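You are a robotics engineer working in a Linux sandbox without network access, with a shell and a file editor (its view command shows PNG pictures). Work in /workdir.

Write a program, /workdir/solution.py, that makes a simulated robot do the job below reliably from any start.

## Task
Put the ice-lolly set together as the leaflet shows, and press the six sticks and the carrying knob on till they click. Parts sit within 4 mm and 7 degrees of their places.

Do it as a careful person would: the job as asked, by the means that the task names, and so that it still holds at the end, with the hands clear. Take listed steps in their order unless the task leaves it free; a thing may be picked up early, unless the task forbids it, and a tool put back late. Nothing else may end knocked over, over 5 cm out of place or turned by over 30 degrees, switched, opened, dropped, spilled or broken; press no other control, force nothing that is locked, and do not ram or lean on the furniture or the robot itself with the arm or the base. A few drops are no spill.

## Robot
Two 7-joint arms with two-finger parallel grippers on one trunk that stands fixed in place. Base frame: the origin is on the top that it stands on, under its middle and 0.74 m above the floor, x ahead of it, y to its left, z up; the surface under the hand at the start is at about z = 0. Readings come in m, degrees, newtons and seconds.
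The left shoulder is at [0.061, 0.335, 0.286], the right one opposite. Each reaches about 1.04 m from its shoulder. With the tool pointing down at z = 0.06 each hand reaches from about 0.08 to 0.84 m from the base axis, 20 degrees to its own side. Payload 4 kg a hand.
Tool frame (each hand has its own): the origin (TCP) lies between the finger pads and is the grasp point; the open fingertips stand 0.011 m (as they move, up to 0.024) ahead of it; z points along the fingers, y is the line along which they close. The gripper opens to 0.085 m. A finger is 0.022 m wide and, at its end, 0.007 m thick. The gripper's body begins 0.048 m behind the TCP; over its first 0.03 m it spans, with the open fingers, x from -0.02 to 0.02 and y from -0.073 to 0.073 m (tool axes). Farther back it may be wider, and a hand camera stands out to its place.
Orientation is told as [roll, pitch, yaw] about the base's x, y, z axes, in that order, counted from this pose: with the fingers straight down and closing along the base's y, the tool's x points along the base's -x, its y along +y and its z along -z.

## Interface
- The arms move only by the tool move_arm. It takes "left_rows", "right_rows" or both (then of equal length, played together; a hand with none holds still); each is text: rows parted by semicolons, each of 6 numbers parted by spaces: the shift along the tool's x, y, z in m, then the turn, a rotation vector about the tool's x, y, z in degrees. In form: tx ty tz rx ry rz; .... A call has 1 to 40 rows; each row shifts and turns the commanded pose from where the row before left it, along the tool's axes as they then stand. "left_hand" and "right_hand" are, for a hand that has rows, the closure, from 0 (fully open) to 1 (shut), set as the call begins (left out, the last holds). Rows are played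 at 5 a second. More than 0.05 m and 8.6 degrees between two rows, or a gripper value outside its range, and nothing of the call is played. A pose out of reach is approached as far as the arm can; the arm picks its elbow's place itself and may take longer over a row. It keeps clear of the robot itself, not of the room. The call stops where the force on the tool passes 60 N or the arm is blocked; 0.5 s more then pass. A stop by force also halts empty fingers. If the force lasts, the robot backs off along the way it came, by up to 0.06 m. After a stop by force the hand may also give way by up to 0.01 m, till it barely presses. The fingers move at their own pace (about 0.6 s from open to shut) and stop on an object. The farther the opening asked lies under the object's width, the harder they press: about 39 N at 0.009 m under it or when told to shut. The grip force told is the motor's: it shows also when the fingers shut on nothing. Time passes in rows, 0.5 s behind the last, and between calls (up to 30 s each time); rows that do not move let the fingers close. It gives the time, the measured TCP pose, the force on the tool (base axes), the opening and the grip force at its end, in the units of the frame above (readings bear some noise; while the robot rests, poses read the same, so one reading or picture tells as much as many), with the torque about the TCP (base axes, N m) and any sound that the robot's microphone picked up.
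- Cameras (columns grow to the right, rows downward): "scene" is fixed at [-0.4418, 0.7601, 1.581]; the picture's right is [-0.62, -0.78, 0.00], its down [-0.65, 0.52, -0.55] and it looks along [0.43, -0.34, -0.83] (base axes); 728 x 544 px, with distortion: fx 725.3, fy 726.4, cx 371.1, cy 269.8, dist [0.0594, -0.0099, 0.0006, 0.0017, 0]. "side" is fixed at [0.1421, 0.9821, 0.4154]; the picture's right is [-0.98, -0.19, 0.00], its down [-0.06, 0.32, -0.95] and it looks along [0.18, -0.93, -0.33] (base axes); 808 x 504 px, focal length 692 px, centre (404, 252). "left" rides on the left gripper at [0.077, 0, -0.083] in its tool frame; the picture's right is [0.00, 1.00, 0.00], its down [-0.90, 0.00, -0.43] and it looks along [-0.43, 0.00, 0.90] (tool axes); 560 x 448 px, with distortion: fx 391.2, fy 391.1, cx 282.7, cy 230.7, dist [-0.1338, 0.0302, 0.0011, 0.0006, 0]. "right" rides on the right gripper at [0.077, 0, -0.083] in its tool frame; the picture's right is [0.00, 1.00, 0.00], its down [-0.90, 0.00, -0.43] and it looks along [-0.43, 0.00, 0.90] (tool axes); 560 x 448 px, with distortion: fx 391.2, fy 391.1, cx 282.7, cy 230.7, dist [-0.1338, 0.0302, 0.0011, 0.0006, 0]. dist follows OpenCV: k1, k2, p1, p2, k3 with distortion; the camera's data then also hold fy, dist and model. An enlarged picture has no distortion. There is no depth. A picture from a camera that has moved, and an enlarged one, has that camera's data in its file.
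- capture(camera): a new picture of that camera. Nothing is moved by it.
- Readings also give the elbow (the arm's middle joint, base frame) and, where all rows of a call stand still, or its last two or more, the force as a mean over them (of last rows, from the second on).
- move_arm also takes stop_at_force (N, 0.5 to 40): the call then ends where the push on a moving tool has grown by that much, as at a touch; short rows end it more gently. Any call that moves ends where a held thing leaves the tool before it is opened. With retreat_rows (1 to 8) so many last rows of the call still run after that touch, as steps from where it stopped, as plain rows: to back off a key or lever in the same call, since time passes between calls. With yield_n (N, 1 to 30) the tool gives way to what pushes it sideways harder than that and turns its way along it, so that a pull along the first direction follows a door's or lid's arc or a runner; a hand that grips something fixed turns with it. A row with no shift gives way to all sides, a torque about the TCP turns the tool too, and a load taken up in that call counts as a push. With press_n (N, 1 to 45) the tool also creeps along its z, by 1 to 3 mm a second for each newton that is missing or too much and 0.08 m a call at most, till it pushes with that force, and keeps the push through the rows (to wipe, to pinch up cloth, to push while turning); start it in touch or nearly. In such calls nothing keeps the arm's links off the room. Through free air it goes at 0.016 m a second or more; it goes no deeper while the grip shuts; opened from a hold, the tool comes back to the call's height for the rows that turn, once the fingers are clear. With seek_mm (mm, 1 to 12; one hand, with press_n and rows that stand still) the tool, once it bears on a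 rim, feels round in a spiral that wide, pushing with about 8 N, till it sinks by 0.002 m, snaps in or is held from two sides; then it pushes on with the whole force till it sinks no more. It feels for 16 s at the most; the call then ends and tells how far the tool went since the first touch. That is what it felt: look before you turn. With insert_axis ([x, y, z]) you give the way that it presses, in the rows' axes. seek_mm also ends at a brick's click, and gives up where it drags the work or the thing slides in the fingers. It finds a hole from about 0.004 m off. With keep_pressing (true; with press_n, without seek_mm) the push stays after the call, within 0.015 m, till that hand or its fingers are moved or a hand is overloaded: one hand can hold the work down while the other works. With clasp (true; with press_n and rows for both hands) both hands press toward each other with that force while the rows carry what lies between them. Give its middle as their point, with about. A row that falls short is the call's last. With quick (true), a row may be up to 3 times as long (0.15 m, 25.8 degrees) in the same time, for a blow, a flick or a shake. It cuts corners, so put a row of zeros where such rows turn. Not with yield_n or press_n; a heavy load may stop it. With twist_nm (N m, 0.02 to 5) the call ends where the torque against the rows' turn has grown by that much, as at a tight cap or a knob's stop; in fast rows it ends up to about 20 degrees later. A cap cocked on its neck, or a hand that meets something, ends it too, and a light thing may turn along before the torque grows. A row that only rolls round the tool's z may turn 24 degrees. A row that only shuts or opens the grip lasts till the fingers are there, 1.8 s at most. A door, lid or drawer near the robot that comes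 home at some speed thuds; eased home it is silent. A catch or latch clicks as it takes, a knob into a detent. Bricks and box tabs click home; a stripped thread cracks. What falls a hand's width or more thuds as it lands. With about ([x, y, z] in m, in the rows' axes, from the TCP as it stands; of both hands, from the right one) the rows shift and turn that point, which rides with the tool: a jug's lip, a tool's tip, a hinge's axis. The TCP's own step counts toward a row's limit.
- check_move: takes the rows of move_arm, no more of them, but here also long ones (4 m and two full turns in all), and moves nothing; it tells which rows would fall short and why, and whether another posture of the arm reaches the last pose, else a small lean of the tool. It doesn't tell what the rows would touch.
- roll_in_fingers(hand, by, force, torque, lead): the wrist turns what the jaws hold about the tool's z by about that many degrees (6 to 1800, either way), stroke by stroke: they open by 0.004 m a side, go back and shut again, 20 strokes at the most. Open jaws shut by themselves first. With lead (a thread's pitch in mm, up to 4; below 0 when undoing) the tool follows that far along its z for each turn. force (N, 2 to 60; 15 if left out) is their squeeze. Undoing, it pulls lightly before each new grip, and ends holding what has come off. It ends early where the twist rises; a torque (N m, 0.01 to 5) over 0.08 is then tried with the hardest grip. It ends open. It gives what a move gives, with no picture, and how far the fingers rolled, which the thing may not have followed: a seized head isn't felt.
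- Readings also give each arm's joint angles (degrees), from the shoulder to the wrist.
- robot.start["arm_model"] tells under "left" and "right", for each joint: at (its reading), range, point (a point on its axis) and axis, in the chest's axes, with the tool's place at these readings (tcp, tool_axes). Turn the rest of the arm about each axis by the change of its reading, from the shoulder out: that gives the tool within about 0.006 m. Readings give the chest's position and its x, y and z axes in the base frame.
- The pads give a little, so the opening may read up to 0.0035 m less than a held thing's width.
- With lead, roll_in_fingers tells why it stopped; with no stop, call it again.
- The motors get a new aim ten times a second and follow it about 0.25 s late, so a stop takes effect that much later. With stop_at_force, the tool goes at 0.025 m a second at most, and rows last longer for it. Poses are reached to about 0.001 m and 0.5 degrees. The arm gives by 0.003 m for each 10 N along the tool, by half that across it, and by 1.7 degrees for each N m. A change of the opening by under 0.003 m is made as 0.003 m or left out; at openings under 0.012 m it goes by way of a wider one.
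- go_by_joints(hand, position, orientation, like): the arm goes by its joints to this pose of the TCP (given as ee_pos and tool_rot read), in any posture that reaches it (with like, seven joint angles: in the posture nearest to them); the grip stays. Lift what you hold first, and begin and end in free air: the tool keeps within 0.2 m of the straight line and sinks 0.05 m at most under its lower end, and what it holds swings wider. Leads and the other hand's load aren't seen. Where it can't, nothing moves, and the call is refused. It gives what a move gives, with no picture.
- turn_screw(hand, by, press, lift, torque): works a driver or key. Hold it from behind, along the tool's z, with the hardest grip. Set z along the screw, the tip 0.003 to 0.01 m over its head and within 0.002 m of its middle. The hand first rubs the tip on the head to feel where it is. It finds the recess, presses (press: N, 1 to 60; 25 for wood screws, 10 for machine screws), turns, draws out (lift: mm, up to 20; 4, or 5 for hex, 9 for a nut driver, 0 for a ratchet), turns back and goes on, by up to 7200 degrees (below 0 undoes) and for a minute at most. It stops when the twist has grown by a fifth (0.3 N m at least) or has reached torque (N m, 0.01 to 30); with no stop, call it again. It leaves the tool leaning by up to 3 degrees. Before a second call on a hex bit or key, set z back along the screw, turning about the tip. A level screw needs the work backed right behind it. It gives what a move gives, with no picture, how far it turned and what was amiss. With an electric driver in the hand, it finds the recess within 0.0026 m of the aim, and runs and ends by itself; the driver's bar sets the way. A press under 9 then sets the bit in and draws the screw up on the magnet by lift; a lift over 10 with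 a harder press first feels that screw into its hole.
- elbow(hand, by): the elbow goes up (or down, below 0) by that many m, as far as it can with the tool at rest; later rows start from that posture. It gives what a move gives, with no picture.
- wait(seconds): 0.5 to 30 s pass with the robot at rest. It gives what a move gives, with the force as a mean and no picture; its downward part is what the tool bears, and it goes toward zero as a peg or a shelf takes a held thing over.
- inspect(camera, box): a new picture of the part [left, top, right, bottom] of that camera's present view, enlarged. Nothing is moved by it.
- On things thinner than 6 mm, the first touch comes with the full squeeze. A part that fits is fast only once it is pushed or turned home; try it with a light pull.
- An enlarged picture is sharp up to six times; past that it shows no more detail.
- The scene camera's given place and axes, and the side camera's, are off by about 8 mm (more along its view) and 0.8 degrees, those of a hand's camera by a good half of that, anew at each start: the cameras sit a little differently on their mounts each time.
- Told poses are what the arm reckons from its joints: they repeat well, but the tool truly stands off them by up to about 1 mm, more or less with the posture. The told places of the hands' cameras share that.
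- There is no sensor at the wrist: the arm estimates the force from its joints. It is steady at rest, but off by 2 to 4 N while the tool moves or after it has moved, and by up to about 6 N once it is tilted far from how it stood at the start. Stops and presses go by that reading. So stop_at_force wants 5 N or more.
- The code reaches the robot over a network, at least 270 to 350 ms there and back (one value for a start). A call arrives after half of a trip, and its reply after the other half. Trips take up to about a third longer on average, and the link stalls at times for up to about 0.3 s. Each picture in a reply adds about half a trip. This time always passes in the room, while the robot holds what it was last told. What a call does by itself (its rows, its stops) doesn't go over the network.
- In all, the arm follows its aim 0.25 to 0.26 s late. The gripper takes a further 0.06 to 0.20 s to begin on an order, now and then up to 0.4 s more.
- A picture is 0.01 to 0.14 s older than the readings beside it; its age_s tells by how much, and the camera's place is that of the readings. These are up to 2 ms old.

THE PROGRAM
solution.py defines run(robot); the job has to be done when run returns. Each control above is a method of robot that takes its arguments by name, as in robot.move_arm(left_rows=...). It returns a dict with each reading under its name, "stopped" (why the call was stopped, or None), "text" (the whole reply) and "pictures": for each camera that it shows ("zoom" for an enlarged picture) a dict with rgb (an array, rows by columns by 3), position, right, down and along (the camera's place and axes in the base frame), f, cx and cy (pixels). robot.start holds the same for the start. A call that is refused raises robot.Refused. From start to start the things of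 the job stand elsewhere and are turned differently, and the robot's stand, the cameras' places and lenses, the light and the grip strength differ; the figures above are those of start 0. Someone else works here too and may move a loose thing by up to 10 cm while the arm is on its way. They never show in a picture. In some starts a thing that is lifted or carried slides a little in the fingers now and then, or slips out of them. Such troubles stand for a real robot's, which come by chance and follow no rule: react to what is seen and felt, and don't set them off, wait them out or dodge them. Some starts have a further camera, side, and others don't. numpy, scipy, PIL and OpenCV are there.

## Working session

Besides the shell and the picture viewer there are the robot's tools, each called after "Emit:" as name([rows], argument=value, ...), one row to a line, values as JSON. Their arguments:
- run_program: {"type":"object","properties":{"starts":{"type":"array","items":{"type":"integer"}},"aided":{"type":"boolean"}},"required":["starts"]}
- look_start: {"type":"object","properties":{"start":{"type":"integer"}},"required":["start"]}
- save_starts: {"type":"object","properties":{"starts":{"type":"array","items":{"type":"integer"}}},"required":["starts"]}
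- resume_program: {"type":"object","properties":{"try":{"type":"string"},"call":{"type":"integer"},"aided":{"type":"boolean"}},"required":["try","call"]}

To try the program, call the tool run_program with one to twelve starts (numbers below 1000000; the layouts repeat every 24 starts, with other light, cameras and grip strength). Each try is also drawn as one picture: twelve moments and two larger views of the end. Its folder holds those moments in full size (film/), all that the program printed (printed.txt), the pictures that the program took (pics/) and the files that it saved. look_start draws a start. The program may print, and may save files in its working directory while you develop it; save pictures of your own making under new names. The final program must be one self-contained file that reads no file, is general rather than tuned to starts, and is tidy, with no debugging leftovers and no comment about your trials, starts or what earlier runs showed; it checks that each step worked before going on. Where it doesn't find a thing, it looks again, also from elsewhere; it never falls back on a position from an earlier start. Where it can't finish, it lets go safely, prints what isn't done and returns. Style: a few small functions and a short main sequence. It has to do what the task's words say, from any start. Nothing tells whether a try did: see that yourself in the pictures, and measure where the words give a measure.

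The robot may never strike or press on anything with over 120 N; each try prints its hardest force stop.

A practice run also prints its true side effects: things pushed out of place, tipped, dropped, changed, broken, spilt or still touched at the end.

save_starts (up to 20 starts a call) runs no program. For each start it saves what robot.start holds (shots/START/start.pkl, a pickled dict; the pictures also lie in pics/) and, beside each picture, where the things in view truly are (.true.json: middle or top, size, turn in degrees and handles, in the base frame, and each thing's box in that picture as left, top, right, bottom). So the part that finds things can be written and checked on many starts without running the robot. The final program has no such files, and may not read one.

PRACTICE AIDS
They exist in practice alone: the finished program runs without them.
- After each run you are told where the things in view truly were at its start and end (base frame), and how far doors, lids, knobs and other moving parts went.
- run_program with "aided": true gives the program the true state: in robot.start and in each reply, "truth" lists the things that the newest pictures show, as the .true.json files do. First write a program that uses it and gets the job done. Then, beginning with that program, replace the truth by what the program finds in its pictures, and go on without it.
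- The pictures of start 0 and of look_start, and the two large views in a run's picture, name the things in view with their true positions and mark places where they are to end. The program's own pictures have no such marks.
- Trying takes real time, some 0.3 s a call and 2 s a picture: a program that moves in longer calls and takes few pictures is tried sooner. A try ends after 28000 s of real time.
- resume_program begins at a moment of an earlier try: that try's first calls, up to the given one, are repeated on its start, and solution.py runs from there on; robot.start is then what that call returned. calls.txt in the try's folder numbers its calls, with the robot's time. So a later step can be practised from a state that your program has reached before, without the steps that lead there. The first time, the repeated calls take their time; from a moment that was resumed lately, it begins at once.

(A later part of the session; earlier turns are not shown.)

View /workdir/v/a.png

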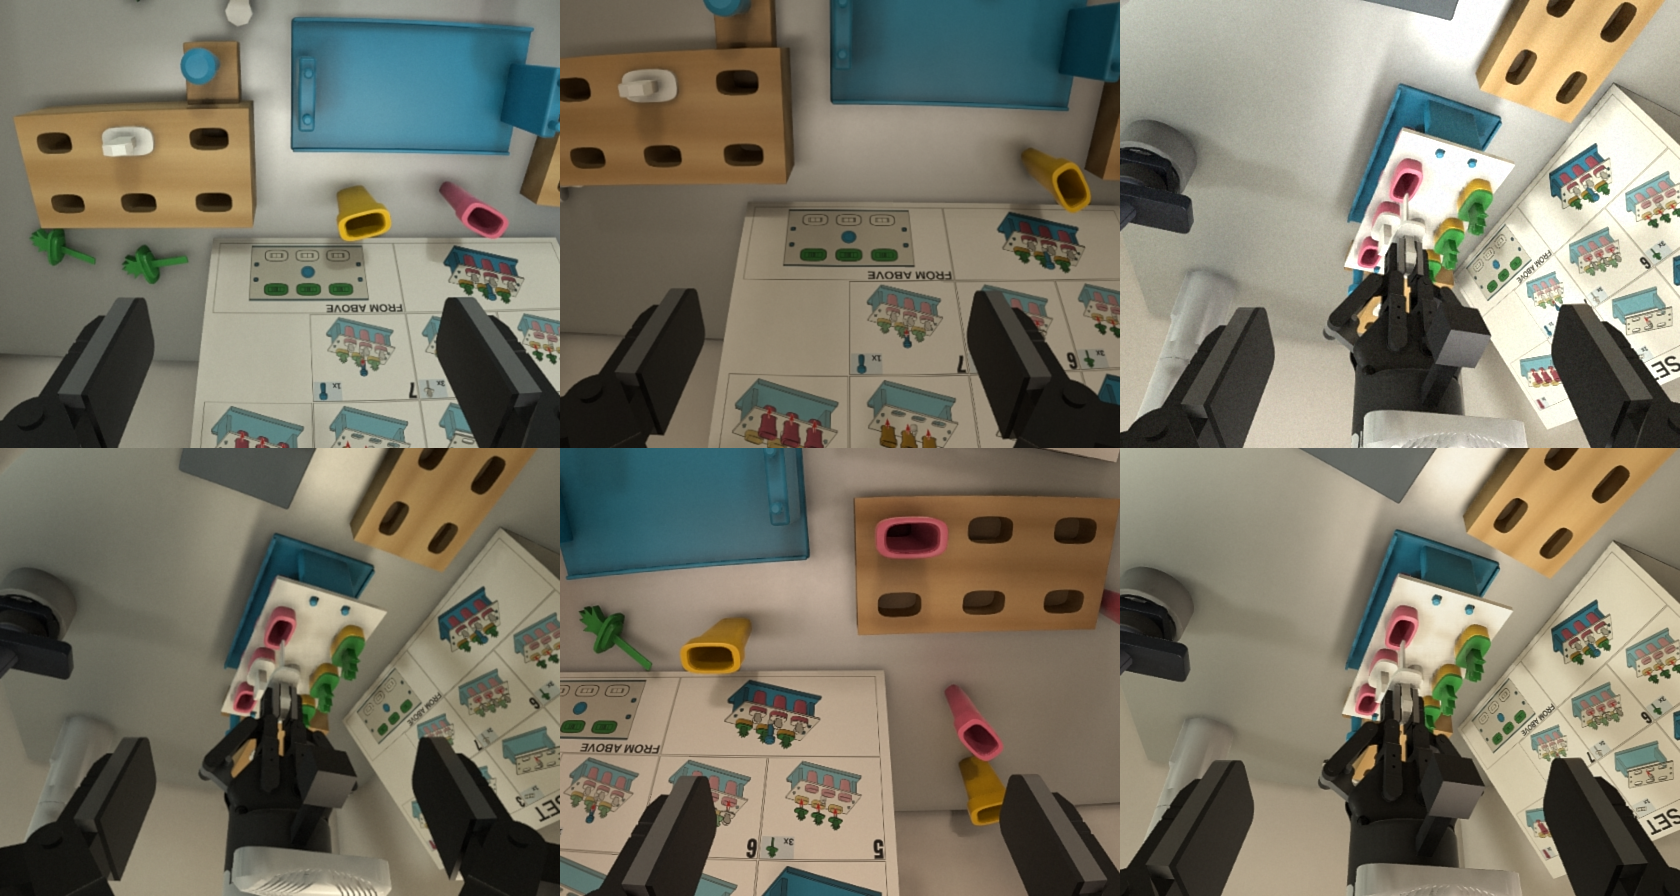

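View /workdir/v/b.png

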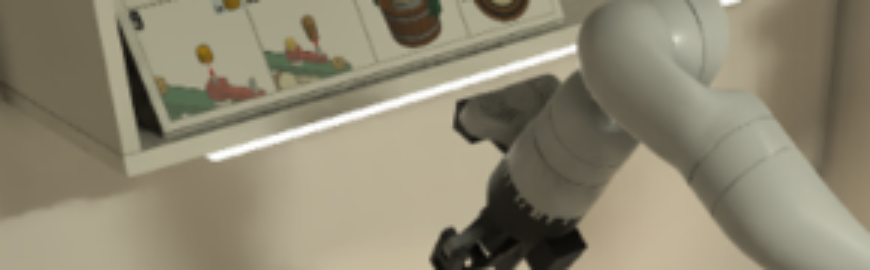

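Emit:
run_program(starts=[78,79,80,81,82,83])

```text
start 78: the program ran to its end; ended at 1110 s after 555 calls; force stops 0; side effects: none; picture: runs/021_start78/film.png
truly, at the start (base frame, m): lolly stand middle [0.335, 0.07, 0.049], turned -90.0 degrees; lolly rack middle [0.216, 0.363, 0.037], turned -101.0 degrees; pink lolly mould middle [0.386, 0.502, 0.043], turned 76.0 degrees; pink lolly mould middle [0.608, 0.347, 0.043], turned -82.0 degrees; pink lolly mould middle [0.44, 0.145, 0.043], turned -106.0 degrees; yellow lolly mould middle [0.308, 0.275, 0.012], turned 139.0 degrees; yellow lolly mould middle [0.549, 0.479, 0.043], turned 5.0 degrees; yellow lolly mould middle [0.497, 0.373, 0.043], turned -176.0 degrees; white lolly stick middle [0.348, -0.206, 0.055], turned -92.0 degrees; white lolly stick middle [0.428, -0.351, 0.015], turned -121.0 degrees; white lolly stick middle [0.433, -0.051, 0.012], turned -99.0 degrees; green lolly stick middle [0.2, 0.173, 0.015], turned 111.0 degrees; green lolly stick middle [0.503, -0.164, 0.015], turned -147.0 degrees; green lolly stick middle [0.604, -0.256, 0.015], turned 173.0 degrees; carrying knob middle [0.286, -0.129, 0.061], turned -92.0 degrees; mould block middle [0.405, 0.34, 0.018], turned -90.0 degrees
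truly, at the end (base frame, m): lolly stand middle [0.336, 0.07, 0.049], turned -90.0 degrees; lolly rack middle [0.336, 0.07, 0.104], turned -90.0 degrees; pink lolly mould middle [0.296, 0.136, 0.064], turned -90.0 degrees; pink lolly mould middle [0.295, 0.005, 0.064], turned 90.0 degrees; pink lolly mould middle [0.295, 0.07, 0.064], turned -90.0 degrees; yellow lolly mould middle [0.376, 0.003, 0.064], turned -90.0 degrees; yellow lolly mould middle [0.376, 0.136, 0.064], turned -90.0 degrees; yellow lolly mould middle [0.377, 0.069, 0.064], turned 91.0 degrees; white lolly stick middle [0.296, 0.137, 0.1], turned -90.0 degrees; white lolly stick middle [0.295, 0.003, 0.1], turned 91.0 degrees; white lolly stick middle [0.295, 0.069, 0.1], turned 90.0 degrees; green lolly stick middle [0.376, 0.137, 0.101], turned 90.0 degrees; green lolly stick middle [0.376, 0.004, 0.101], turned 91.0 degrees; green lolly stick middle [0.377, 0.069, 0.101], turned 91.0 degrees; carrying knob middle [0.336, 0.07, 0.142], turned -93.0 degrees; leaflet middle [0.596, 0.298, 0.833], turned -90.0 degrees
the green stick has slid in the right hand
The set is put together.

start 79: the program ran to its end; ended at 1176 s after 552 calls; force stops 0; side effects: none; picture: runs/021_start79/film.png
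truly, at the start (base frame, m): lolly stand middle [0.351, 0.072, 0.049], turned -87.0 degrees; lolly rack middle [0.24, 0.349, 0.037], turned -108.0 degrees; pink lolly mould middle [0.378, 0.413, 0.051], turned -90.0 degrees; pink lolly mould middle [0.548, 0.486, 0.043], turned -159.0 degrees; pink lolly mould middle [0.44, 0.339, 0.051], turned -90.0 degrees; yellow lolly mould middle [0.586, 0.35, 0.043], turned -101.0 degrees; yellow lolly mould middle [0.466, 0.506, 0.043], turned -51.0 degrees; yellow lolly mould middle [0.139, 0.122, 0.043], turned -161.0 degrees; white lolly stick middle [0.375, -0.2, 0.055], turned -90.0 degrees; white lolly stick middle [0.288, -0.338, 0.015], turned 53.0 degrees; white lolly stick middle [0.206, -0.181, 0.015], turned 65.0 degrees; green lolly stick middle [0.126, 0.016, 0.015], turned -85.0 degrees; green lolly stick middle [0.45, -0.394, 0.015], turned 69.0 degrees; green lolly stick middle [0.579, -0.208, 0.015], turned -173.0 degrees; carrying knob middle [0.311, -0.125, 0.061], turned -90.0 degrees; leaflet middle [0.597, 0.082, 0.133], turned -92.0 degrees
truly, at the end (base frame, m): lolly stand middle [0.352, 0.072, 0.049], turned -87.0 degrees; lolly rack middle [0.352, 0.073, 0.104], turned -87.0 degrees; pink lolly mould middle [0.317, 0.005, 0.064], turned 94.0 degrees; pink lolly mould middle [0.309, 0.136, 0.064], turned 94.0 degrees; pink lolly mould middle [0.312, 0.071, 0.064], turned -87.0 degrees; yellow lolly mould middle [0.388, 0.14, 0.064], turned -87.0 degrees; yellow lolly mould middle [0.393, 0.076, 0.064], turned -87.0 degrees; yellow lolly mould middle [0.396, 0.01, 0.064], turned -86.0 degrees; white lolly stick middle [0.309, 0.137, 0.1], turned -86.0 degrees; white lolly stick middle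 [0.317, 0.005, 0.1], turned 94.0 degrees; white lolly stick middle [0.312, 0.072, 0.1], turned 93.0 degrees; green lolly stick middle [0.396, 0.009, 0.101], turned 93.0 degrees; green lolly stick middle [0.393, 0.076, 0.101], turned 93.0 degrees; green lolly stick middle [0.388, 0.142, 0.101], turned 94.0 degrees; carrying knob middle [0.352, 0.073, 0.142], turned -88.0 degrees; leaflet middle [0.596, 0.298, 0.833], turned -90.0 degrees
a part slipped out of the fingers
The set is put together.

start 80: the program ran to its end; ended at 966 s after 472 calls; force stops 0; side effects: none; picture: runs/021_start80/film.png
truly, at the start (base frame, m): lolly stand middle [0.335, 0.07, 0.049], turned -90.0 degrees; lolly rack middle [0.239, 0.375, 0.037], turned -92.0 degrees; pink lolly mould middle [0.381, 0.416, 0.051], turned -87.0 degrees; pink lolly mould middle [0.388, 0.266, 0.051], turned -87.0 degrees; pink lolly mould middle [0.184, 0.133, 0.043], turned 84.0 degrees; yellow lolly mould middle [0.454, 0.151, 0.043], turned -64.0 degrees; yellow lolly mould middle [0.404, 0.554, 0.043], turned -41.0 degrees; yellow lolly mould middle [0.546, 0.417, 0.043], turned -111.0 degrees; white lolly stick middle [0.375, -0.2, 0.055], turned -90.0 degrees; white lolly stick middle [0.167, -0.002, 0.015], turned -65.0 degrees; white lolly stick middle [0.15, -0.117, 0.015], turned 20.0 degrees; green lolly stick middle [0.185, -0.263, 0.015], turned -58.0 degrees; green lolly stick middle [0.581, -0.22, 0.015], turned 146.0 degrees; green lolly stick middle [0.568, -0.328, 0.015], turned -72.0 degrees; carrying knob middle [0.311, -0.125, 0.061], turned -90.0 degrees; stick block middle [0.378, -0.2, 0.031], turned -90.0 degrees
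truly, at the end (base frame, m): lolly stand middle [0.337, 0.069, 0.049], turned -90.0 degrees; lolly rack middle [0.338, 0.068, 0.104], turned -90.0 degrees; pink lolly mould middle [0.298, 0.134, 0.064], turned 90.0 degrees; pink lolly mould middle [0.298, 0.067, 0.064], turned -90.0 degrees; pink lolly mould middle [0.297, 0.002, 0.064], turned 90.0 degrees; yellow lolly mould middle [0.378, 0.134, 0.064], turned -91.0 degrees; yellow lolly mould middle [0.378, 0.002, 0.064], turned -90.0 degrees; yellow lolly mould middle [0.378, 0.069, 0.064], turned -90.0 degrees; white lolly stick middle [0.298, 0.135, 0.1], turned -90.0 degrees; white lolly stick middle [0.297, 0.003, 0.1], turned 91.0 degrees; white lolly stick middle [0.298, 0.068, 0.1], turned 90.0 degrees; green lolly stick middle [0.378, 0.001, 0.101], turned 90.0 degrees; green lolly stick middle [0.378, 0.133, 0.101], turned 90.0 degrees; green lolly stick middle [0.378, 0.067, 0.101], turned 90.0 degrees; carrying knob middle [0.338, 0.068, 0.142], turned -92.0 degrees
The set is put together.

start 81: the program ran to its end; ended at 919 s after 452 calls; force stops 0; side effects: none; picture: runs/021_start81/film.png
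truly, at the start (base frame, m): lolly stand middle [0.357, 0.023, 0.049], turned -104.0 degrees; lolly rack middle [0.23, 0.325, 0.037], turned -85.0 degrees; pink lolly mould middle [0.374, 0.365, 0.051], turned -90.0 degrees; pink lolly mould middle [0.532, 0.332, 0.043], turned -143.0 degrees; pink lolly mould middle [0.436, 0.29, 0.051], turned -90.0 degrees; yellow lolly mould middle [0.466, 0.42, 0.043], turned -148.0 degrees; yellow lolly mould middle [0.345, 0.484, 0.043], turned 89.0 degrees; yellow lolly mould middle [0.436, 0.215, 0.051], turned -90.0 degrees; white lolly stick middle [0.375, -0.25, 0.055], turned -90.0 degrees; white lolly stick middle [0.437, -0.175, 0.055], turned -90.0 degrees; white lolly stick middle [0.467, -0.431, 0.015], turned 83.0 degrees; green lolly stick middle [0.238, -0.318, 0.014], turned -120.0 degrees; green lolly stick middle [0.195, -0.237, 0.015], turned -139.0 degrees; green lolly stick middle [0.272, -0.312, 0.015], turned -51.0 degrees; carrying knob middle [0.311, -0.175, 0.061], turned -90.0 degrees; leaflet middle [0.592, 0.028, 0.133], turned -86.0 degrees
truly, at the end (base frame, m): lolly stand middle [0.359, 0.022, 0.049], turned -105.0 degrees; lolly rack middle [0.359, 0.021, 0.104], turned -105.0 degrees; pink lolly mould middle [0.305, -0.033, 0.064], turned 76.0 degrees; pink lolly mould middle [0.337, 0.096, 0.064], turned 76.0 degrees; pink lolly mould middle [0.321, 0.032, 0.064], turned -104.0 degrees; yellow lolly mould middle [0.399, 0.011, 0.064], turned -104.0 degrees; yellow lolly mould middle [0.381, -0.053, 0.064], turned -104.0 degrees; yellow lolly mould middle [0.415, 0.074, 0.064], turned -104.0 degrees; white lolly stick middle [0.337, 0.097, 0.1], turned -104.0 degrees; white lolly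 stick middle [0.305, -0.032, 0.101], turned -104.0 degrees; white lolly stick middle [0.32, 0.031, 0.1], turned 77.0 degrees; green lolly stick middle [0.381, -0.053, 0.101], turned 75.0 degrees; green lolly stick middle [0.399, 0.011, 0.101], turned 77.0 degrees; green lolly stick middle [0.415, 0.073, 0.101], turned -104.0 degrees; carrying knob middle [0.359, 0.021, 0.142], turned -107.0 degrees; leaflet middle [0.596, 0.248, 0.833], turned -90.0 degrees
The set is put together.

start 82: the program ran to its end; ended at 1078 s after 524 calls; force stops 0; side effects: none; picture: runs/021_start82/film.png
truly, at the start (base frame, m): lolly stand middle [0.343, 0.036, 0.049], turned -87.0 degrees; lolly rack middle [0.221, 0.327, 0.037], turned -106.0 degrees; pink lolly mould middle [0.606, 0.313, 0.043], turned 67.0 degrees; pink lolly mould middle [0.374, 0.215, 0.051], turned -90.0 degrees; pink lolly mould middle [0.39, 0.472, 0.043], turned 149.0 degrees; yellow lolly mould middle [0.506, 0.256, 0.043], turned 133.0 degrees; yellow lolly mould middle [0.45, 0.079, 0.043], turned -74.0 degrees; yellow lolly mould middle [0.206, 0.092, 0.043], turned 102.0 degrees; white lolly stick middle [0.362, -0.24, 0.055], turned -89.0 degrees; white lolly stick middle [0.177, -0.21, 0.015], turned 10.0 degrees; white lolly stick middle [0.42, -0.397, 0.015], turned 67.0 degrees; green lolly stick middle [0.39, -0.458, 0.015], turned -80.0 degrees; green lolly stick middle [0.168, -0.059, 0.015], turned 107.0 degrees; green lolly stick middle [0.505, -0.324, 0.015], turned -117.0 degrees; carrying knob middle [0.297, -0.166, 0.061], turned -89.0 degrees; stick block middle [0.364, -0.24, 0.031], turned -89.0 degrees
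truly, at the end (base frame, m): lolly stand middle [0.344, 0.036, 0.049], turned -87.0 degrees; lolly rack middle [0.345, 0.036, 0.104], turned -87.0 degrees; pink lolly mould middle [0.309, -0.033, 0.064], turned -86.0 degrees; pink lolly mould middle [0.301, 0.099, 0.064], turned -88.0 degrees; pink lolly mould middle [0.305, 0.034, 0.064], turned 92.0 degrees; yellow lolly mould middle [0.384, 0.039, 0.064], turned 92.0 degrees; yellow lolly mould middle [0.381, 0.104, 0.064], turned -88.0 degrees; yellow lolly mould middle [0.389, -0.027, 0.064], turned 94.0 degrees; white lolly stick middle [0.301, 0.1, 0.1], turned -88.0 degrees; white lolly stick middle [0.305, 0.034, 0.1], turned 93.0 degrees; white lolly stick middle [0.309, -0.032, 0.1], turned 94.0 degrees; green lolly stick middle [0.384, 0.039, 0.101], turned 94.0 degrees; green lolly stick middle [0.389, -0.026, 0.101], turned 93.0 degrees; green lolly stick middle [0.381, 0.105, 0.101], turned 92.0 degrees; carrying knob middle [0.345, 0.036, 0.142], turned -85.0 degrees
the green stick lies otherwise than it seemed
the white stick has to be laid down in the open first
The set is put together.

start 83: the program ran to its end; ended at 1120 s after 528 calls; force stops 0; side effects: none; picture: runs/021_start83/film.png
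truly, at the start (base frame, m): lolly stand middle [0.285, 0.07, 0.049], turned -90.0 degrees; lolly rack middle [0.184, 0.365, 0.037], turned -89.0 degrees; pink lolly mould middle [0.404, 0.146, 0.043], turned 44.0 degrees; pink lolly mould middle [0.176, 0.141, 0.043], turned -102.0 degrees; pink lolly mould middle [0.453, 0.33, 0.043], turned 134.0 degrees; yellow lolly mould middle [0.523, 0.382, 0.043], turned -7.0 degrees; yellow lolly mould middle [0.293, 0.602, 0.021], turned -68.0 degrees; yellow lolly mould middle [0.281, 0.493, 0.012], turned 172.0 degrees; white lolly stick middle [0.313, -0.195, 0.055], turned -90.0 degrees; white lolly stick middle [0.189, -0.29, 0.015], turned -159.0 degrees; white lolly stick middle [0.414, -0.361, 0.015], turned -92.0 degrees; green lolly stick middle [0.146, 0.013, 0.015], turned 30.0 degrees; green lolly stick middle [0.446, -0.238, 0.015], turned -3.0 degrees; green lolly stick middle [0.421, 0.009, 0.015], turned 145.0 degrees; carrying knob middle [0.249, -0.12, 0.061], turned -90.0 degrees; leaflet middle [0.55, 0.07, 0.133], turned -90.0 degrees
truly, at the end (base frame, m): lolly stand middle [0.285, 0.071, 0.049], turned -90.0 degrees; lolly rack middle [0.285, 0.071, 0.104], turned -90.0 degrees; pink lolly mould middle [0.244, 0.137, 0.064], turned -90.0 degrees; pink lolly mould middle [0.245, 0.005, 0.064], turned -90.0 degrees; pink lolly mould middle [0.246, 0.071, 0.064], turned 91.0 degrees; yellow lolly mould middle [0.326, 0.072, 0.064], turned -89.0 degrees; yellow lolly mould middle [0.326, 0.138, 0.064], turned 90.0 degrees; yellow lolly mould middle [0.326, 0.005, 0.064], turned 90.0 degrees; white lolly stick middle [0.245, 0.005, 0.1], turned -89.0 degrees; white lolly stick middle [0.244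, 0.138, 0.1], turned 91.0 degrees; white lolly stick middle [0.246, 0.07, 0.1], turned 90.0 degrees; green lolly stick middle [0.326, 0.139, 0.101], turned 91.0 degrees; green lolly stick middle [0.326, 0.006, 0.101], turned 90.0 degrees; green lolly stick middle [0.326, 0.073, 0.101], turned 90.0 degrees; carrying knob middle [0.285, 0.071, 0.142], turned -89.0 degrees
the green stick has to be laid down in the open first
The set is put together.
```

Emit:
run_program(starts=[84,85,86,87,88,89])

```text
start 84: the program ran to its end; ended at 924 s after 464 calls; force stops 0; side effects: none; picture: runs/022_start84/film.png
truly, at the start (base frame, m): lolly stand middle [0.285, 0.07, 0.049], turned -90.0 degrees; lolly rack middle [0.194, 0.348, 0.037], turned -88.0 degrees; pink lolly mould middle [0.324, 0.415, 0.051], turned -90.0 degrees; pink lolly mould middle [0.385, 0.518, 0.043], turned -37.0 degrees; pink lolly mould middle [0.551, 0.35, 0.043], turned 44.0 degrees; yellow lolly mould middle [0.464, 0.348, 0.043], turned 119.0 degrees; yellow lolly mould middle [0.285, 0.532, 0.043], turned -91.0 degrees; yellow lolly mould middle [0.406, 0.17, 0.043], turned -152.0 degrees; white lolly stick middle [0.325, -0.2, 0.055], turned -90.0 degrees; white lolly stick middle [0.121, -0.188, 0.015], turned 8.0 degrees; white lolly stick middle [0.498, -0.299, 0.015], turned -96.0 degrees; green lolly stick middle [0.476, -0.185, 0.015], turned -161.0 degrees; green lolly stick middle [0.389, -0.034, 0.012], turned -82.0 degrees; carrying knob middle [0.261, -0.125, 0.061], turned -90.0 degrees; leaflet middle [0.55, 0.07, 0.133], turned -90.0 degrees; mould block middle [0.355, 0.34, 0.018], turned -90.0 degrees
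truly, at the end (base frame, m): lolly stand middle [0.286, 0.071, 0.049], turned -90.0 degrees; lolly rack middle [0.287, 0.072, 0.104], turned -90.0 degrees; pink lolly mould middle [0.247, 0.072, 0.064], turned -90.0 degrees; pink lolly mould middle [0.247, 0.138, 0.064], turned -90.0 degrees; pink lolly mould middle [0.246, 0.006, 0.064], turned -91.0 degrees; yellow lolly mould middle [0.327, 0.073, 0.064], turned 89.0 degrees; yellow lolly mould middle [0.327, 0.006, 0.064], turned 90.0 degrees; yellow lolly mould middle [0.328, 0.139, 0.064], turned 90.0 degrees; white lolly stick middle [0.247, 0.138, 0.1], turned -90.0 degrees; white lolly stick middle [0.246, 0.007, 0.1], turned 90.0 degrees; white lolly stick middle [0.247, 0.073, 0.101], turned 90.0 degrees; green lolly stick middle [0.328, 0.139, 0.101], turned 90.0 degrees; green lolly stick middle [0.327, 0.073, 0.101], turned 90.0 degrees; green lolly stick middle [0.327, 0.005, 0.101], turned 89.0 degrees; carrying knob middle [0.287, 0.072, 0.142], turned -62.0 degrees; leaflet middle [0.546, 0.298, 0.833], turned -90.0 degrees
The set is put together.

start 85: the program ran to its end; ended at 1448 s after 659 calls; force stops 0; side effects: none; picture: runs/022_start85/film.png
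truly, at the start (base frame, m): lolly stand middle [0.285, 0.07, 0.049], turned -90.0 degrees; lolly rack middle [0.208, 0.33, 0.037], turned -89.0 degrees; pink lolly mould middle [0.392, 0.495, 0.043], turned -124.0 degrees; pink lolly mould middle [0.448, 0.349, 0.043], turned -86.0 degrees; pink lolly mould middle [0.386, 0.34, 0.051], turned -90.0 degrees; yellow lolly mould middle [0.406, 0.132, 0.043], turned 54.0 degrees; yellow lolly mould middle [0.522, 0.454, 0.043], turned 15.0 degrees; yellow lolly mould middle [0.168, 0.145, 0.043], turned 169.0 degrees; white lolly stick middle [0.325, -0.2, 0.055], turned -90.0 degrees; white lolly stick middle [0.163, -0.033, 0.015], turned 83.0 degrees; white lolly stick middle [0.397, -0.06, 0.015], turned -116.0 degrees; green lolly stick middle [0.168, 0.07, 0.015], turned -123.0 degrees; green lolly stick middle [0.188, -0.23, 0.015], turned 35.0 degrees; green lolly stick middle [0.362, -0.39, 0.015], turned 175.0 degrees; carrying knob middle [0.261, -0.125, 0.061], turned -90.0 degrees; leaflet middle [0.55, 0.07, 0.133], turned -90.0 degrees
truly, at the end (base frame, m): lolly stand middle [0.286, 0.07, 0.049], turned -90.0 degrees; lolly rack middle [0.287, 0.069, 0.104], turned -90.0 degrees; pink lolly mould middle [0.247, 0.136, 0.064], turned 90.0 degrees; pink lolly mould middle [0.246, 0.003, 0.064], turned -90.0 degrees; pink lolly mould middle [0.247, 0.07, 0.064], turned -91.0 degrees; yellow lolly mould middle [0.327, 0.069, 0.064], turned 89.0 degrees; yellow lolly mould middle [0.328, 0.135, 0.064], turned -90.0 degrees; yellow lolly mould middle [0.327, 0.002, 0.064], turned 89.0 degrees; white lolly stick middle [0.247, 0.071, 0.1], turned -90.0 degrees; white lolly stick middle [0.247,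 0.135, 0.1], turned 89.0 degrees; white lolly stick middle [0.246, 0.004, 0.1], turned 90.0 degrees; green lolly stick middle [0.327, 0.003, 0.101], turned 90.0 degrees; green lolly stick middle [0.328, 0.136, 0.101], turned 90.0 degrees; green lolly stick middle [0.327, 0.068, 0.101], turned 88.0 degrees; carrying knob middle [0.287, 0.069, 0.142], turned -62.0 degrees; leaflet middle [0.546, 0.298, 0.833], turned -90.0 degrees
the white stick has slid in the left hand
the white stick has slid in the left hand
the white stick has slid in the left hand
the white stick is not where it was
the white stick has to be laid down in the open first
the white stick lies otherwise than it seemed
The set is put together.

start 86: the program ran to its end; ended at 1056 s after 532 calls; force stops 0; side effects: none; picture: runs/022_start86/film.png
truly, at the start (base frame, m): lolly stand middle [0.285, 0.07, 0.049], turned -90.0 degrees; lolly rack middle [0.19, 0.375, 0.037], turned -90.0 degrees; pink lolly mould middle [0.276, 0.527, 0.043], turned 5.0 degrees; pink lolly mould middle [0.115, 0.104, 0.043], turned 105.0 degrees; pink lolly mould middle [0.395, 0.131, 0.043], turned 91.0 degrees; yellow lolly mould middle [0.31, 0.324, 0.051], turned -85.0 degrees; yellow lolly mould middle [0.489, 0.365, 0.043], turned 117.0 degrees; yellow lolly mould middle [0.432, 0.513, 0.043], turned -117.0 degrees; white lolly stick middle [0.325, -0.2, 0.055], turned -90.0 degrees; white lolly stick middle [0.143, -0.039, 0.015], turned -76.0 degrees; white lolly stick middle [0.504, -0.209, 0.015], turned -178.0 degrees; green lolly stick middle [0.242, -0.356, 0.015], turned 1.0 degrees; green lolly stick middle [0.272, -0.197, 0.015], turned -158.0 degrees; green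 lolly stick middle [0.408, -0.052, 0.015], turned 104.0 degrees; carrying knob middle [0.261, -0.125, 0.061], turned -90.0 degrees; mould block middle [0.341, 0.327, 0.018], turned -85.0 degrees
truly, at the end (base frame, m): lolly stand middle [0.286, 0.07, 0.049], turned -90.0 degrees; lolly rack middle [0.287, 0.071, 0.104], turned -90.0 degrees; pink lolly mould middle [0.247, 0.137, 0.064], turned -90.0 degrees; pink lolly mould middle [0.247, 0.004, 0.064], turned 90.0 degrees; pink lolly mould middle [0.246, 0.071, 0.064], turned 91.0 degrees; yellow lolly mould middle [0.327, 0.004, 0.064], turned -90.0 degrees; yellow lolly mould middle [0.326, 0.071, 0.064], turned 89.0 degrees; yellow lolly mould middle [0.328, 0.136, 0.064], turned 89.0 degrees; white lolly stick middle [0.247, 0.005, 0.1], turned -89.0 degrees; white lolly stick middle [0.247, 0.136, 0.1], turned 91.0 degrees; white lolly stick middle [0.246, 0.07, 0.1], turned 90.0 degrees; green lolly stick middle [0.328, 0.137, 0.101], turned 90.0 degrees; green lolly stick middle [0.327, 0.005, 0.101], turned 90.0 degrees; green lolly stick middle [0.326, 0.069, 0.101], turned 90.0 degrees; carrying knob middle [0.287, 0.071, 0.142], turned -92.0 degrees; leaflet middle [0.546, 0.298, 0.833], turned -90.0 degrees
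the green stick has to be laid down in the open first
the white stick has slid in the left hand
the white stick has slid in the left hand
The set is put together.

start 87: the program ran to its end; ended at 955 s after 463 calls; force stops 0; side effects: none; picture: runs/022_start87/film.png
truly, at the start (base frame, m): lolly stand middle [0.323, 0.034, 0.049], turned -90.0 degrees; lolly rack middle [0.215, 0.312, 0.037], turned -78.0 degrees; pink lolly mould middle [0.567, 0.366, 0.043], turned 146.0 degrees; pink lolly mould middle [0.291, 0.492, 0.043], turned 160.0 degrees; pink lolly mould middle [0.436, 0.29, 0.051], turned -90.0 degrees; yellow lolly mould middle [0.185, 0.036, 0.043], turned -64.0 degrees; yellow lolly mould middle [0.419, 0.473, 0.043], turned -132.0 degrees; yellow lolly mould middle [0.446, -0.078, 0.043], turned -46.0 degrees; white lolly stick middle [0.375, -0.25, 0.055], turned -90.0 degrees; white lolly stick middle [0.173, -0.068, 0.015], turned 118.0 degrees; white lolly stick middle [0.398, -0.435, 0.015], turned -65.0 degrees; green lolly stick middle [0.452, 0.065, 0.015], turned -2.0 degrees; green lolly stick middle [0.245, -0.28, 0.015], turned 8.0 degrees; green lolly stick middle [0.529, -0.284, 0.015], turned -29.0 degrees; carrying knob middle [0.311, -0.175, 0.061], turned -90.0 degrees; leaflet middle [0.602, 0.023, 0.133], turned -91.0 degrees
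truly, at the end (base frame, m): lolly stand middle [0.324, 0.034, 0.049], turned -90.0 degrees; lolly rack middle [0.325, 0.034, 0.104], turned -90.0 degrees; pink lolly mould middle [0.286, 0.099, 0.064], turned 91.0 degrees; pink lolly mould middle [0.285, -0.032, 0.064], turned 90.0 degrees; pink lolly mould middle [0.284, 0.034, 0.064], turned -90.0 degrees; yellow lolly mould middle [0.365, -0.032, 0.064], turned -90.0 degrees; yellow lolly mould middle [0.366, 0.034, 0.064], turned -89.0 degrees; yellow lolly mould middle [0.366, 0.099, 0.064], turned -89.0 degrees; white lolly stick middle [0.286, 0.1, 0.1], turned -89.0 degrees; white lolly stick middle [0.285, 0.035, 0.1], turned 91.0 degrees; white lolly stick middle [0.285, -0.032, 0.1], turned 90.0 degrees; green lolly stick middle [0.365, -0.033, 0.101], turned 89.0 degrees; green lolly stick middle [0.366, 0.035, 0.101], turned 91.0 degrees; green lolly stick middle [0.366, 0.1, 0.101], turned 91.0 degrees; carrying knob middle [0.325, 0.034, 0.142], turned -91.0 degrees; leaflet middle [0.596, 0.248, 0.833], turned -90.0 degrees
The set is put together.

start 88: the program ran to its end; ended at 1027 s after 481 calls; force stops 0; side effects: none; picture: runs/022_start88/film.png
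truly, at the start (base frame, m): lolly stand middle [0.285, 0.07, 0.049], turned -90.0 degrees; lolly rack middle [0.199, 0.347, 0.037], turned -94.0 degrees; pink lolly mould middle [0.322, 0.407, 0.051], turned -89.0 degrees; pink lolly mould middle [0.531, 0.429, 0.043], turned -74.0 degrees; pink lolly mould middle [0.572, 0.334, 0.043], turned 178.0 degrees; yellow lolly mould middle [0.323, 0.332, 0.051], turned -89.0 degrees; yellow lolly mould middle [0.384, 0.408, 0.051], turned -89.0 degrees; yellow lolly mould middle [0.328, 0.498, 0.043], turned 123.0 degrees; white lolly stick middle [0.325, -0.2, 0.055], turned -90.0 degrees; white lolly stick middle [0.232, -0.401, 0.015], turned 147.0 degrees; white lolly stick middle [0.239, -0.319, 0.015], turned 43.0 degrees; green lolly stick middle [0.12, -0.067, 0.015], turned -118.0 degrees; green lolly stick middle [0.529, -0.251, 0.015], turned -29.0 degrees; green lolly stick middle [0.189, -0.196, 0.015], turned -8.0 degrees; carrying knob middle [0.261, -0.125, 0.061], turned -90.0 degrees; leaflet middle [0.54, 0.05, 0.133], turned -88.0 degrees
truly, at the end (base frame, m): lolly stand middle [0.286, 0.07, 0.049], turned -90.0 degrees; lolly rack middle [0.286, 0.07, 0.104], turned -90.0 degrees; pink lolly mould middle [0.245, 0.136, 0.064], turned 90.0 degrees; pink lolly mould middle [0.247, 0.07, 0.064], turned -90.0 degrees; pink lolly mould middle [0.246, 0.004, 0.064], turned 90.0 degrees; yellow lolly mould middle [0.327, 0.005, 0.064], turned -89.0 degrees; yellow lolly mould middle [0.327, 0.071, 0.064], turned -90.0 degrees; yellow lolly mould middle [0.326, 0.137, 0.064], turned 90.0 degrees; white lolly stick middle [0.245, 0.137, 0.1], turned -90.0 degrees; white lolly stick middle [0.247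, 0.072, 0.1], turned 90.0 degrees; white lolly stick middle [0.246, 0.005, 0.1], turned 90.0 degrees; green lolly stick middle [0.327, 0.006, 0.101], turned 91.0 degrees; green lolly stick middle [0.327, 0.07, 0.101], turned 90.0 degrees; green lolly stick middle [0.326, 0.138, 0.101], turned 90.0 degrees; carrying knob middle [0.286, 0.07, 0.142], turned -91.0 degrees; leaflet middle [0.546, 0.298, 0.833], turned -90.0 degrees
The set is put together.

start 89: the program ran to its end; ended at 933 s after 461 calls; force stops 0; side effects: none; picture: runs/022_start89/film.png
truly, at the start (base frame, m): lolly stand middle [0.316, 0.031, 0.049], turned -88.0 degrees; lolly rack middle [0.218, 0.326, 0.037], turned -90.0 degrees; pink lolly mould middle [0.418, 0.472, 0.043], turned -66.0 degrees; pink lolly mould middle [0.174, 0.079, 0.043], turned 82.0 degrees; pink lolly mould middle [0.577, 0.319, 0.043], turned 97.0 degrees; yellow lolly mould middle [0.374, 0.29, 0.051], turned -90.0 degrees; yellow lolly mould middle [0.515, 0.288, 0.043], turned -135.0 degrees; yellow lolly mould middle [0.333, 0.454, 0.043], turned 145.0 degrees; white lolly stick middle [0.375, -0.25, 0.055], turned -90.0 degrees; white lolly stick middle [0.462, 0.13, 0.015], turned 120.0 degrees; white lolly stick middle [0.171, -0.148, 0.015], turned -81.0 degrees; green lolly stick middle [0.534, -0.255, 0.015], turned -140.0 degrees; green lolly stick middle [0.168, -0.238, 0.015], turned -128.0 degrees; green lolly stick middle [0.141, -0.042, 0.015], turned -28.0 degrees; carrying knob middle [0.311, -0.175, 0.061], turned -90.0 degrees; stick block middle [0.378, -0.25, 0.031], turned -90.0 degrees
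truly, at the end (base frame, m): lolly stand middle [0.317, 0.031, 0.049], turned -88.0 degrees; lolly rack middle [0.317, 0.03, 0.104], turned -88.0 degrees; pink lolly mould middle [0.277, 0.029, 0.064], turned -88.0 degrees; pink lolly mould middle [0.28, -0.038, 0.064], turned 92.0 degrees; pink lolly mould middle [0.275, 0.094, 0.064], turned -88.0 degrees; yellow lolly mould middle [0.358, 0.032, 0.064], turned -88.0 degrees; yellow lolly mould middle [0.355, 0.098, 0.064], turned 92.0 degrees; yellow lolly mould middle [0.36, -0.035, 0.064], turned 92.0 degrees; white lolly stick middle [0.275, 0.095, 0.1], turned -87.0 degrees; white lolly stick middle [0.28, -0.038, 0.1], turned 92.0 degrees; white lolly stick middle [0.277, 0.03, 0.1], turned 93.0 degrees; green lolly stick middle [0.355, 0.099, 0.101], turned 92.0 degrees; green lolly stick middle [0.358, 0.033, 0.101], turned 91.0 degrees; green lolly stick middle [0.36, -0.036, 0.101], turned 92.0 degrees; carrying knob middle [0.317, 0.03, 0.142], turned -86.0 degrees
The set is put together.
```

```bash
cd /workdir; for s in 85 86; do ls runs/022_start$s/pics | grep png | sed 's/.png//' | tr '\n' ' '; echo; done; cat runs/022_start85/pics/$(ls runs/022_start85/pics | grep json | tail -1) | head -c 700; echo; sed -n '400,659p' runs/022_start85/calls.txt | awk '{printf "%s:%s:%s ", $1,$2,substr($4,1,2)}'
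```

```text
000_left 000_right 000_scene 000_side 008_right 012_right 017_right 020_right 025_right 028_right 035_right 040_right 048_left 051_left 057_left 061_left 066_left 070_left 076_left 081_left 094_right 120_left 135_right 142_left 148_left 152_left 162_left 168_left 174_left 184_left 186_left 192_left 197_left 207_left 213_left 218_left 228_left 230_left 236_left 241_left 250_left 257_left 260_left 270_left 276_left 284_right 296_left 297_right 311_left 313_left 320_left 324_left 337_right 338_left 353_right 362_right 365_right 377_left 378_right 392_left 394_left 402_left 409_right 423_left 424_right 439_left 444_right 453_left 458_right 466_left 471_right 487_left 494_right 497_right 501_right 504_right 511_left 514_left 518_left 521_left 528_left 532_left 535_left 539_left 543_left 553_right 561_right 565_left 576_right 581_right 595_left 596_right 611_left 617_left 622_left 640_left 650_left 662_right 663_left 678_right 683_left 694_right 699_right 707_right 714_right 
000_left 000_right 000_scene 000_side 008_right 012_right 017_right 020_right 025_right 028_right 035_right 040_right 048_left 051_left 056_left 060_left 065_left 069_left 075_left 080_left 097_left 116_left 131_right 138_left 144_left 148_left 157_left 159_left 165_left 170_left 180_left 186_left 190_left 198_left 201_left 207_left 212_left 220_left 227_left 231_left 241_left 247_left 256_right 265_right 271_right 275_right 287_left 288_right 303_left 314_left 318_left 332_right 333_left 348_right 355_right 363_left 381_left 393_right 394_left 406_right 412_left 423_right 429_right 441_left 442_right 455_left 460_right 469_left 473_right 482_left 487_right 499_left 504_left 515_right 516_left 532_right 539_right 542_right 550_right 552_right 561_right 565_right 573_right 580_right 
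{"position": [0.3719, 0.1193, 0.3161], "right": [0.4926, -0.8701, 0.0155], "down": [-0.7093, -0.3911, 0.5865], "along": [-0.5043, -0.2999, -0.8098], "f": 391.2, "cx": 282.7, "cy": 230.7, "fy": 391.1, "dist": [-0.1338, 0.0302, 0.0011, 0.0006, 0], "model": "radial", "age_s": 0.018}
400:845.4:mo 401:847.8:go 402:849.2:mo 403:849.5:ca 404:853.4:go 405:856.7:go 406:857.8:mo 407:858.2:ca 408:861.9:go 409:865.3:go 410:866.4:mo 411:868.1:wa 412:869.4:mo 413:871.9:go 414:873.2:mo 415:873.6:ca 416:877.1:go 417:880.0:go 418:883.0:go 419:884.1:mo 420:884.6:ca 421:888.0:go 422:890.9:go 423:893.8:go 424:894.9:mo 425:896.8:wa 426:899.0:mo 427:901.8:go 428:904.5:go 429:906.4:mo 430:908.8:mo 431:910.2:mo 432:911.9:mo 433:915.2:go 434:916.9:mo 435:917.3:ca 436:919.9:wa 437:923.3:go 438:926.4:go 439:927.5:mo 440:930.6:go 441:931.8:mo 442:932.2:ca 443:934.6:go 444:935.7:mo 445:936.0:ca 446:938.7:go 447:941.1:go 448:942.2:mo 449:942.6:ca 450:945.3:go 451:946.5:mo 452:946.9:ca 453:951.1:go 454:954.1:go 455:955.2:mo 456:959.0:go 457:960.5:mo 458:960.9:ca 459:963.6:go 460:964.7:mo 461:965.1:ca 462:968.5:go 463:971.3:go 464:972.4:mo 465:972.8:ca 466:975.2:go 467:976.3:mo 468:976.7:ca 469:1010.3:go 470:1013.8:go 471:1017.2:go 472:1020.6:go 473:1021.7:mo 474:1022.1:ca 475:1025.3:go 476:1028.2:go 477:1029.3:mo 478:1029.8:ca 479:1033.5:go 480:1034.6:mo 481:1035.0:ca 482:1038.5:go 483:1041.5:go 484:1042.6:mo 485:1043.0:ca 486:1046.1:go 487:1048.8:go 488:1049.9:mo 489:1050.3:ca 490:1082.6:go 491:1085.5:go 492:1088.3:go 493:1091.2:go 494:1092.3:mo 495:1095.1:go 496:1097.8:go 497:1099.6:mo 498:1100.0:ca 499:1101.9:mo 500:1104.1:mo 501:1105.6:mo 502:1107.5:mo 503:1109.5:mo 504:1112.6:go 505:1114.1:mo 506:1114.5:ca 507:1118.3:go 508:1121.8:go 509:1123.0:mo 510:1123.3:ca 511:1127.0:go 512:1130.3:go 513:1131.4:mo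 514:1132.9:mo 515:1136.4:mo 516:1139.7:mo 517:1141.8:mo 518:1143.1:mo 519:1144.4:mo 520:1144.8:ca 521:1149.5:go 522:1152.7:go 523:1155.9:go 524:1157.5:mo 525:1158.0:ca 526:1160.5:mo 527:1162.7:mo 528:1164.7:mo 529:1167.3:mo 530:1169.9:mo 531:1173.5:go 532:1177.0:go 533:1180.4:go 534:1183.8:go 535:1187.3:go 536:1188.4:mo 537:1191.9:go 538:1193.5:mo 539:1193.8:ca 540:1194.5:ca 541:1196.5:mo 542:1198.8:mo 543:1200.2:mo 544:1201.5:mo 545:1203.1:mo 546:1208.1:go 547:1211.0:go 548:1213.7:go 549:1216.4:go 550:1217.4:mo 551:1221.0:go 552:1223.9:go 553:1225.2:mo 554:1225.6:ca 555:1227.3:mo 556:1231.2:mo 557:1233.0:mo 558:1234.2:mo 559:1235.5:mo 560:1235.9:ca 561:1240.1:go 562:1243.5:go 563:1246.8:go 564:1248.5:mo 565:1248.9:ca 566:1251.5:mo 567:1253.9:mo 568:1255.3:mo 569:1257.4:mo 570:1258.8:wa 571:1260.7:mo 572:1263.3:go 573:1266.2:go 574:1267.7:mo 575:1270.1:mo 576:1271.4:mo 577:1272.9:mo 578:1274.5:mo 579:1277.0:go 580:1279.3:go 581:1281.0:mo 582:1281.4:ca 583:1283.9:wa 584:1286.4:mo 585:1289.0:go 586:1292.0:go 587:1295.0:go 588:1296.1:mo 589:1299.0:go 590:1302.1:go 591:1303.8:mo 592:1304.2:ca 593:1306.6:mo 594:1309.0:mo 595:1310.9:mo 596:1312.9:mo 597:1315.4:mo 598:1318.6:go 599:1322.0:go 600:1325.2:go 601:1326.5:mo 602:1329.9:go 603:1331.6:mo 604:1332.0:ca 605:1332.6:ca 606:1334.8:mo 607:1337.0:mo 608:1338.5:mo 609:1340.0:mo 610:1341.5:mo 611:1345.9:go 612:1348.6:go 613:1351.1:go 614:1353.7:go 615:1354.8:mo 616:1357.8:go 617:1360.5:go 618:1361.8:mo 619:1362.2:ca 620:1366.1:go 621:1369.3:go 622:1372.5:go 623:1374.1:mo 624:1374.5:ca 625:1378.1:go 626:1381.3:go 627:1384.7:go 628:1385.8:mo 629:1387.4:mo 630:1391.0:mo 631:1394.3:mo 632:1396.7:mo 633:1398.0:mo 634:1399.2:mo 635:1399.7:ca 636:1404.7:go 637:1407.2:go 638:1408.9:mo 639:1409.3:ca 640:1411.2:mo 641:1413.5:mo 642:1415.1:mo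 643:1417.0:mo 644:1418.7:mo 645:1421.2:go 646:1422.5:mo 647:1422.9:ca 648:1424.6:mo 649:1426.6:mo 650:1429.8:mo 651:1432.1:mo 652:1433.5:mo 653:1434.8:mo 654:1435.2:ca 655:1437.2:wa 656:1441.3:go 657:1444.0:go 658:1446.4:go 659:1447.5:mo 
```

```bash
cd /workdir; cat > dev/pm.py <<'E'
import sys,glob,cv2,numpy as np
d=sys.argv[1]; ims=[]; w=int(sys.argv[2]); cols=int(sys.argv[3])
for n in sys.argv[4:]:
    f=glob.glob(f'/workdir/runs/{d}/pics/{int(n):03d}_*.png')[0]; im=cv2.resize(cv2.imread(f),(w,int(w*.8)),interpolation=cv2.INTER_AREA)
    cv2.putText(im,f.split('/')[-1][:-4],(3,14),0,.5,(0,0,255),1); ims.append(im)
while len(ims)%cols: ims.append(np.zeros_like(ims[0]))
cv2.imwrite('/workdir/v/a.png',np.vstack([np.hstack(ims[i:i+cols]) for i in range(0,len(ims),cols)]))
E
python3 dev/pm.py 022_start85 400 4 423 424 439 444 453 458 466 471 487 553 561 565
```

```text
(no output)
```

View /workdir/v/a.png

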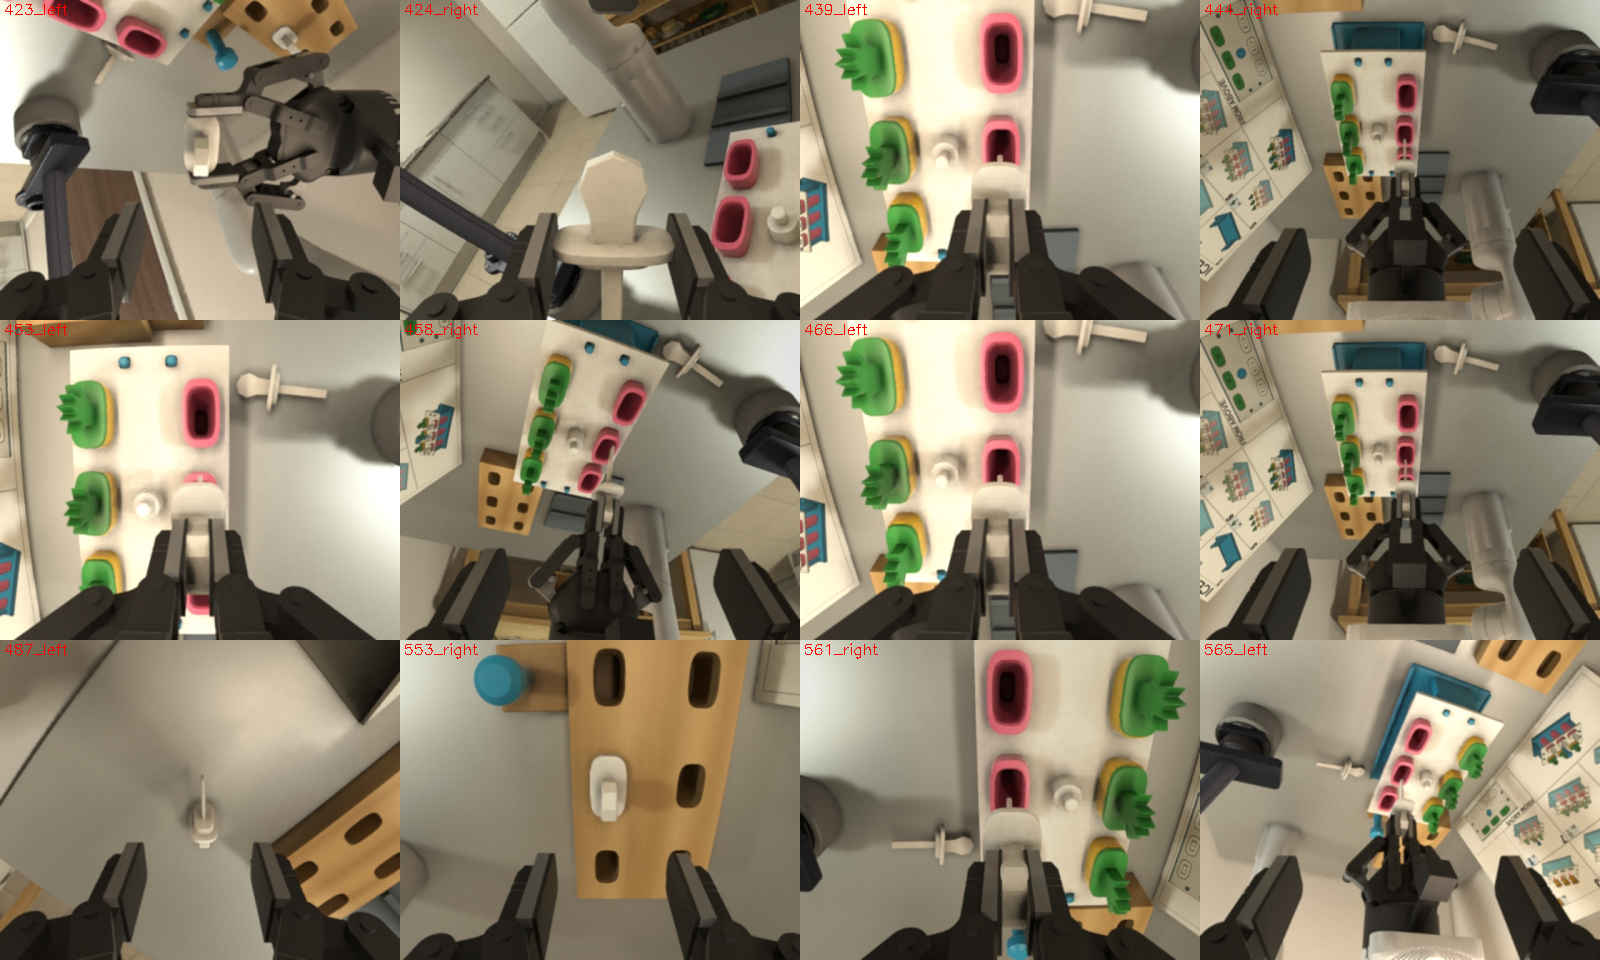

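```bash
cd /workdir; python3 - <<'E'
import cv2,numpy as np,glob
def g(s,n): return cv2.imread(glob.glob(f'runs/022_start{s}/pics/{n:03d}_*.png')[0])
def z(im,x,y,r=60,t=''):
    o=cv2.resize(im[y-r:y+r,x-r:x+r],(360,360),interpolation=cv2.INTER_CUBIC); cv2.putText(o,t,(3,14),0,.5,(0,0,255),1); return o
r1=[z(g(85,n),280,245,t='85/%d'%n) for n in (439,453,466,561)]
r2=[z(g(85,n),288,235,50,t='85/%d'%n) for n in (444,458,471,565)]
r3=[z(g(86,n),280,245,t='86/%d'%n) for n in (455,469,482,499)]
r4=[z(g(86,n),288,235,50,t='86/%d'%n) for n in (460,473,487,504)]
cv2.imwrite('v/a.png',np.vstack([np.hstack(r) for r in (r1,r2,r3,r4)]))
E
```

```text
(no output)
```

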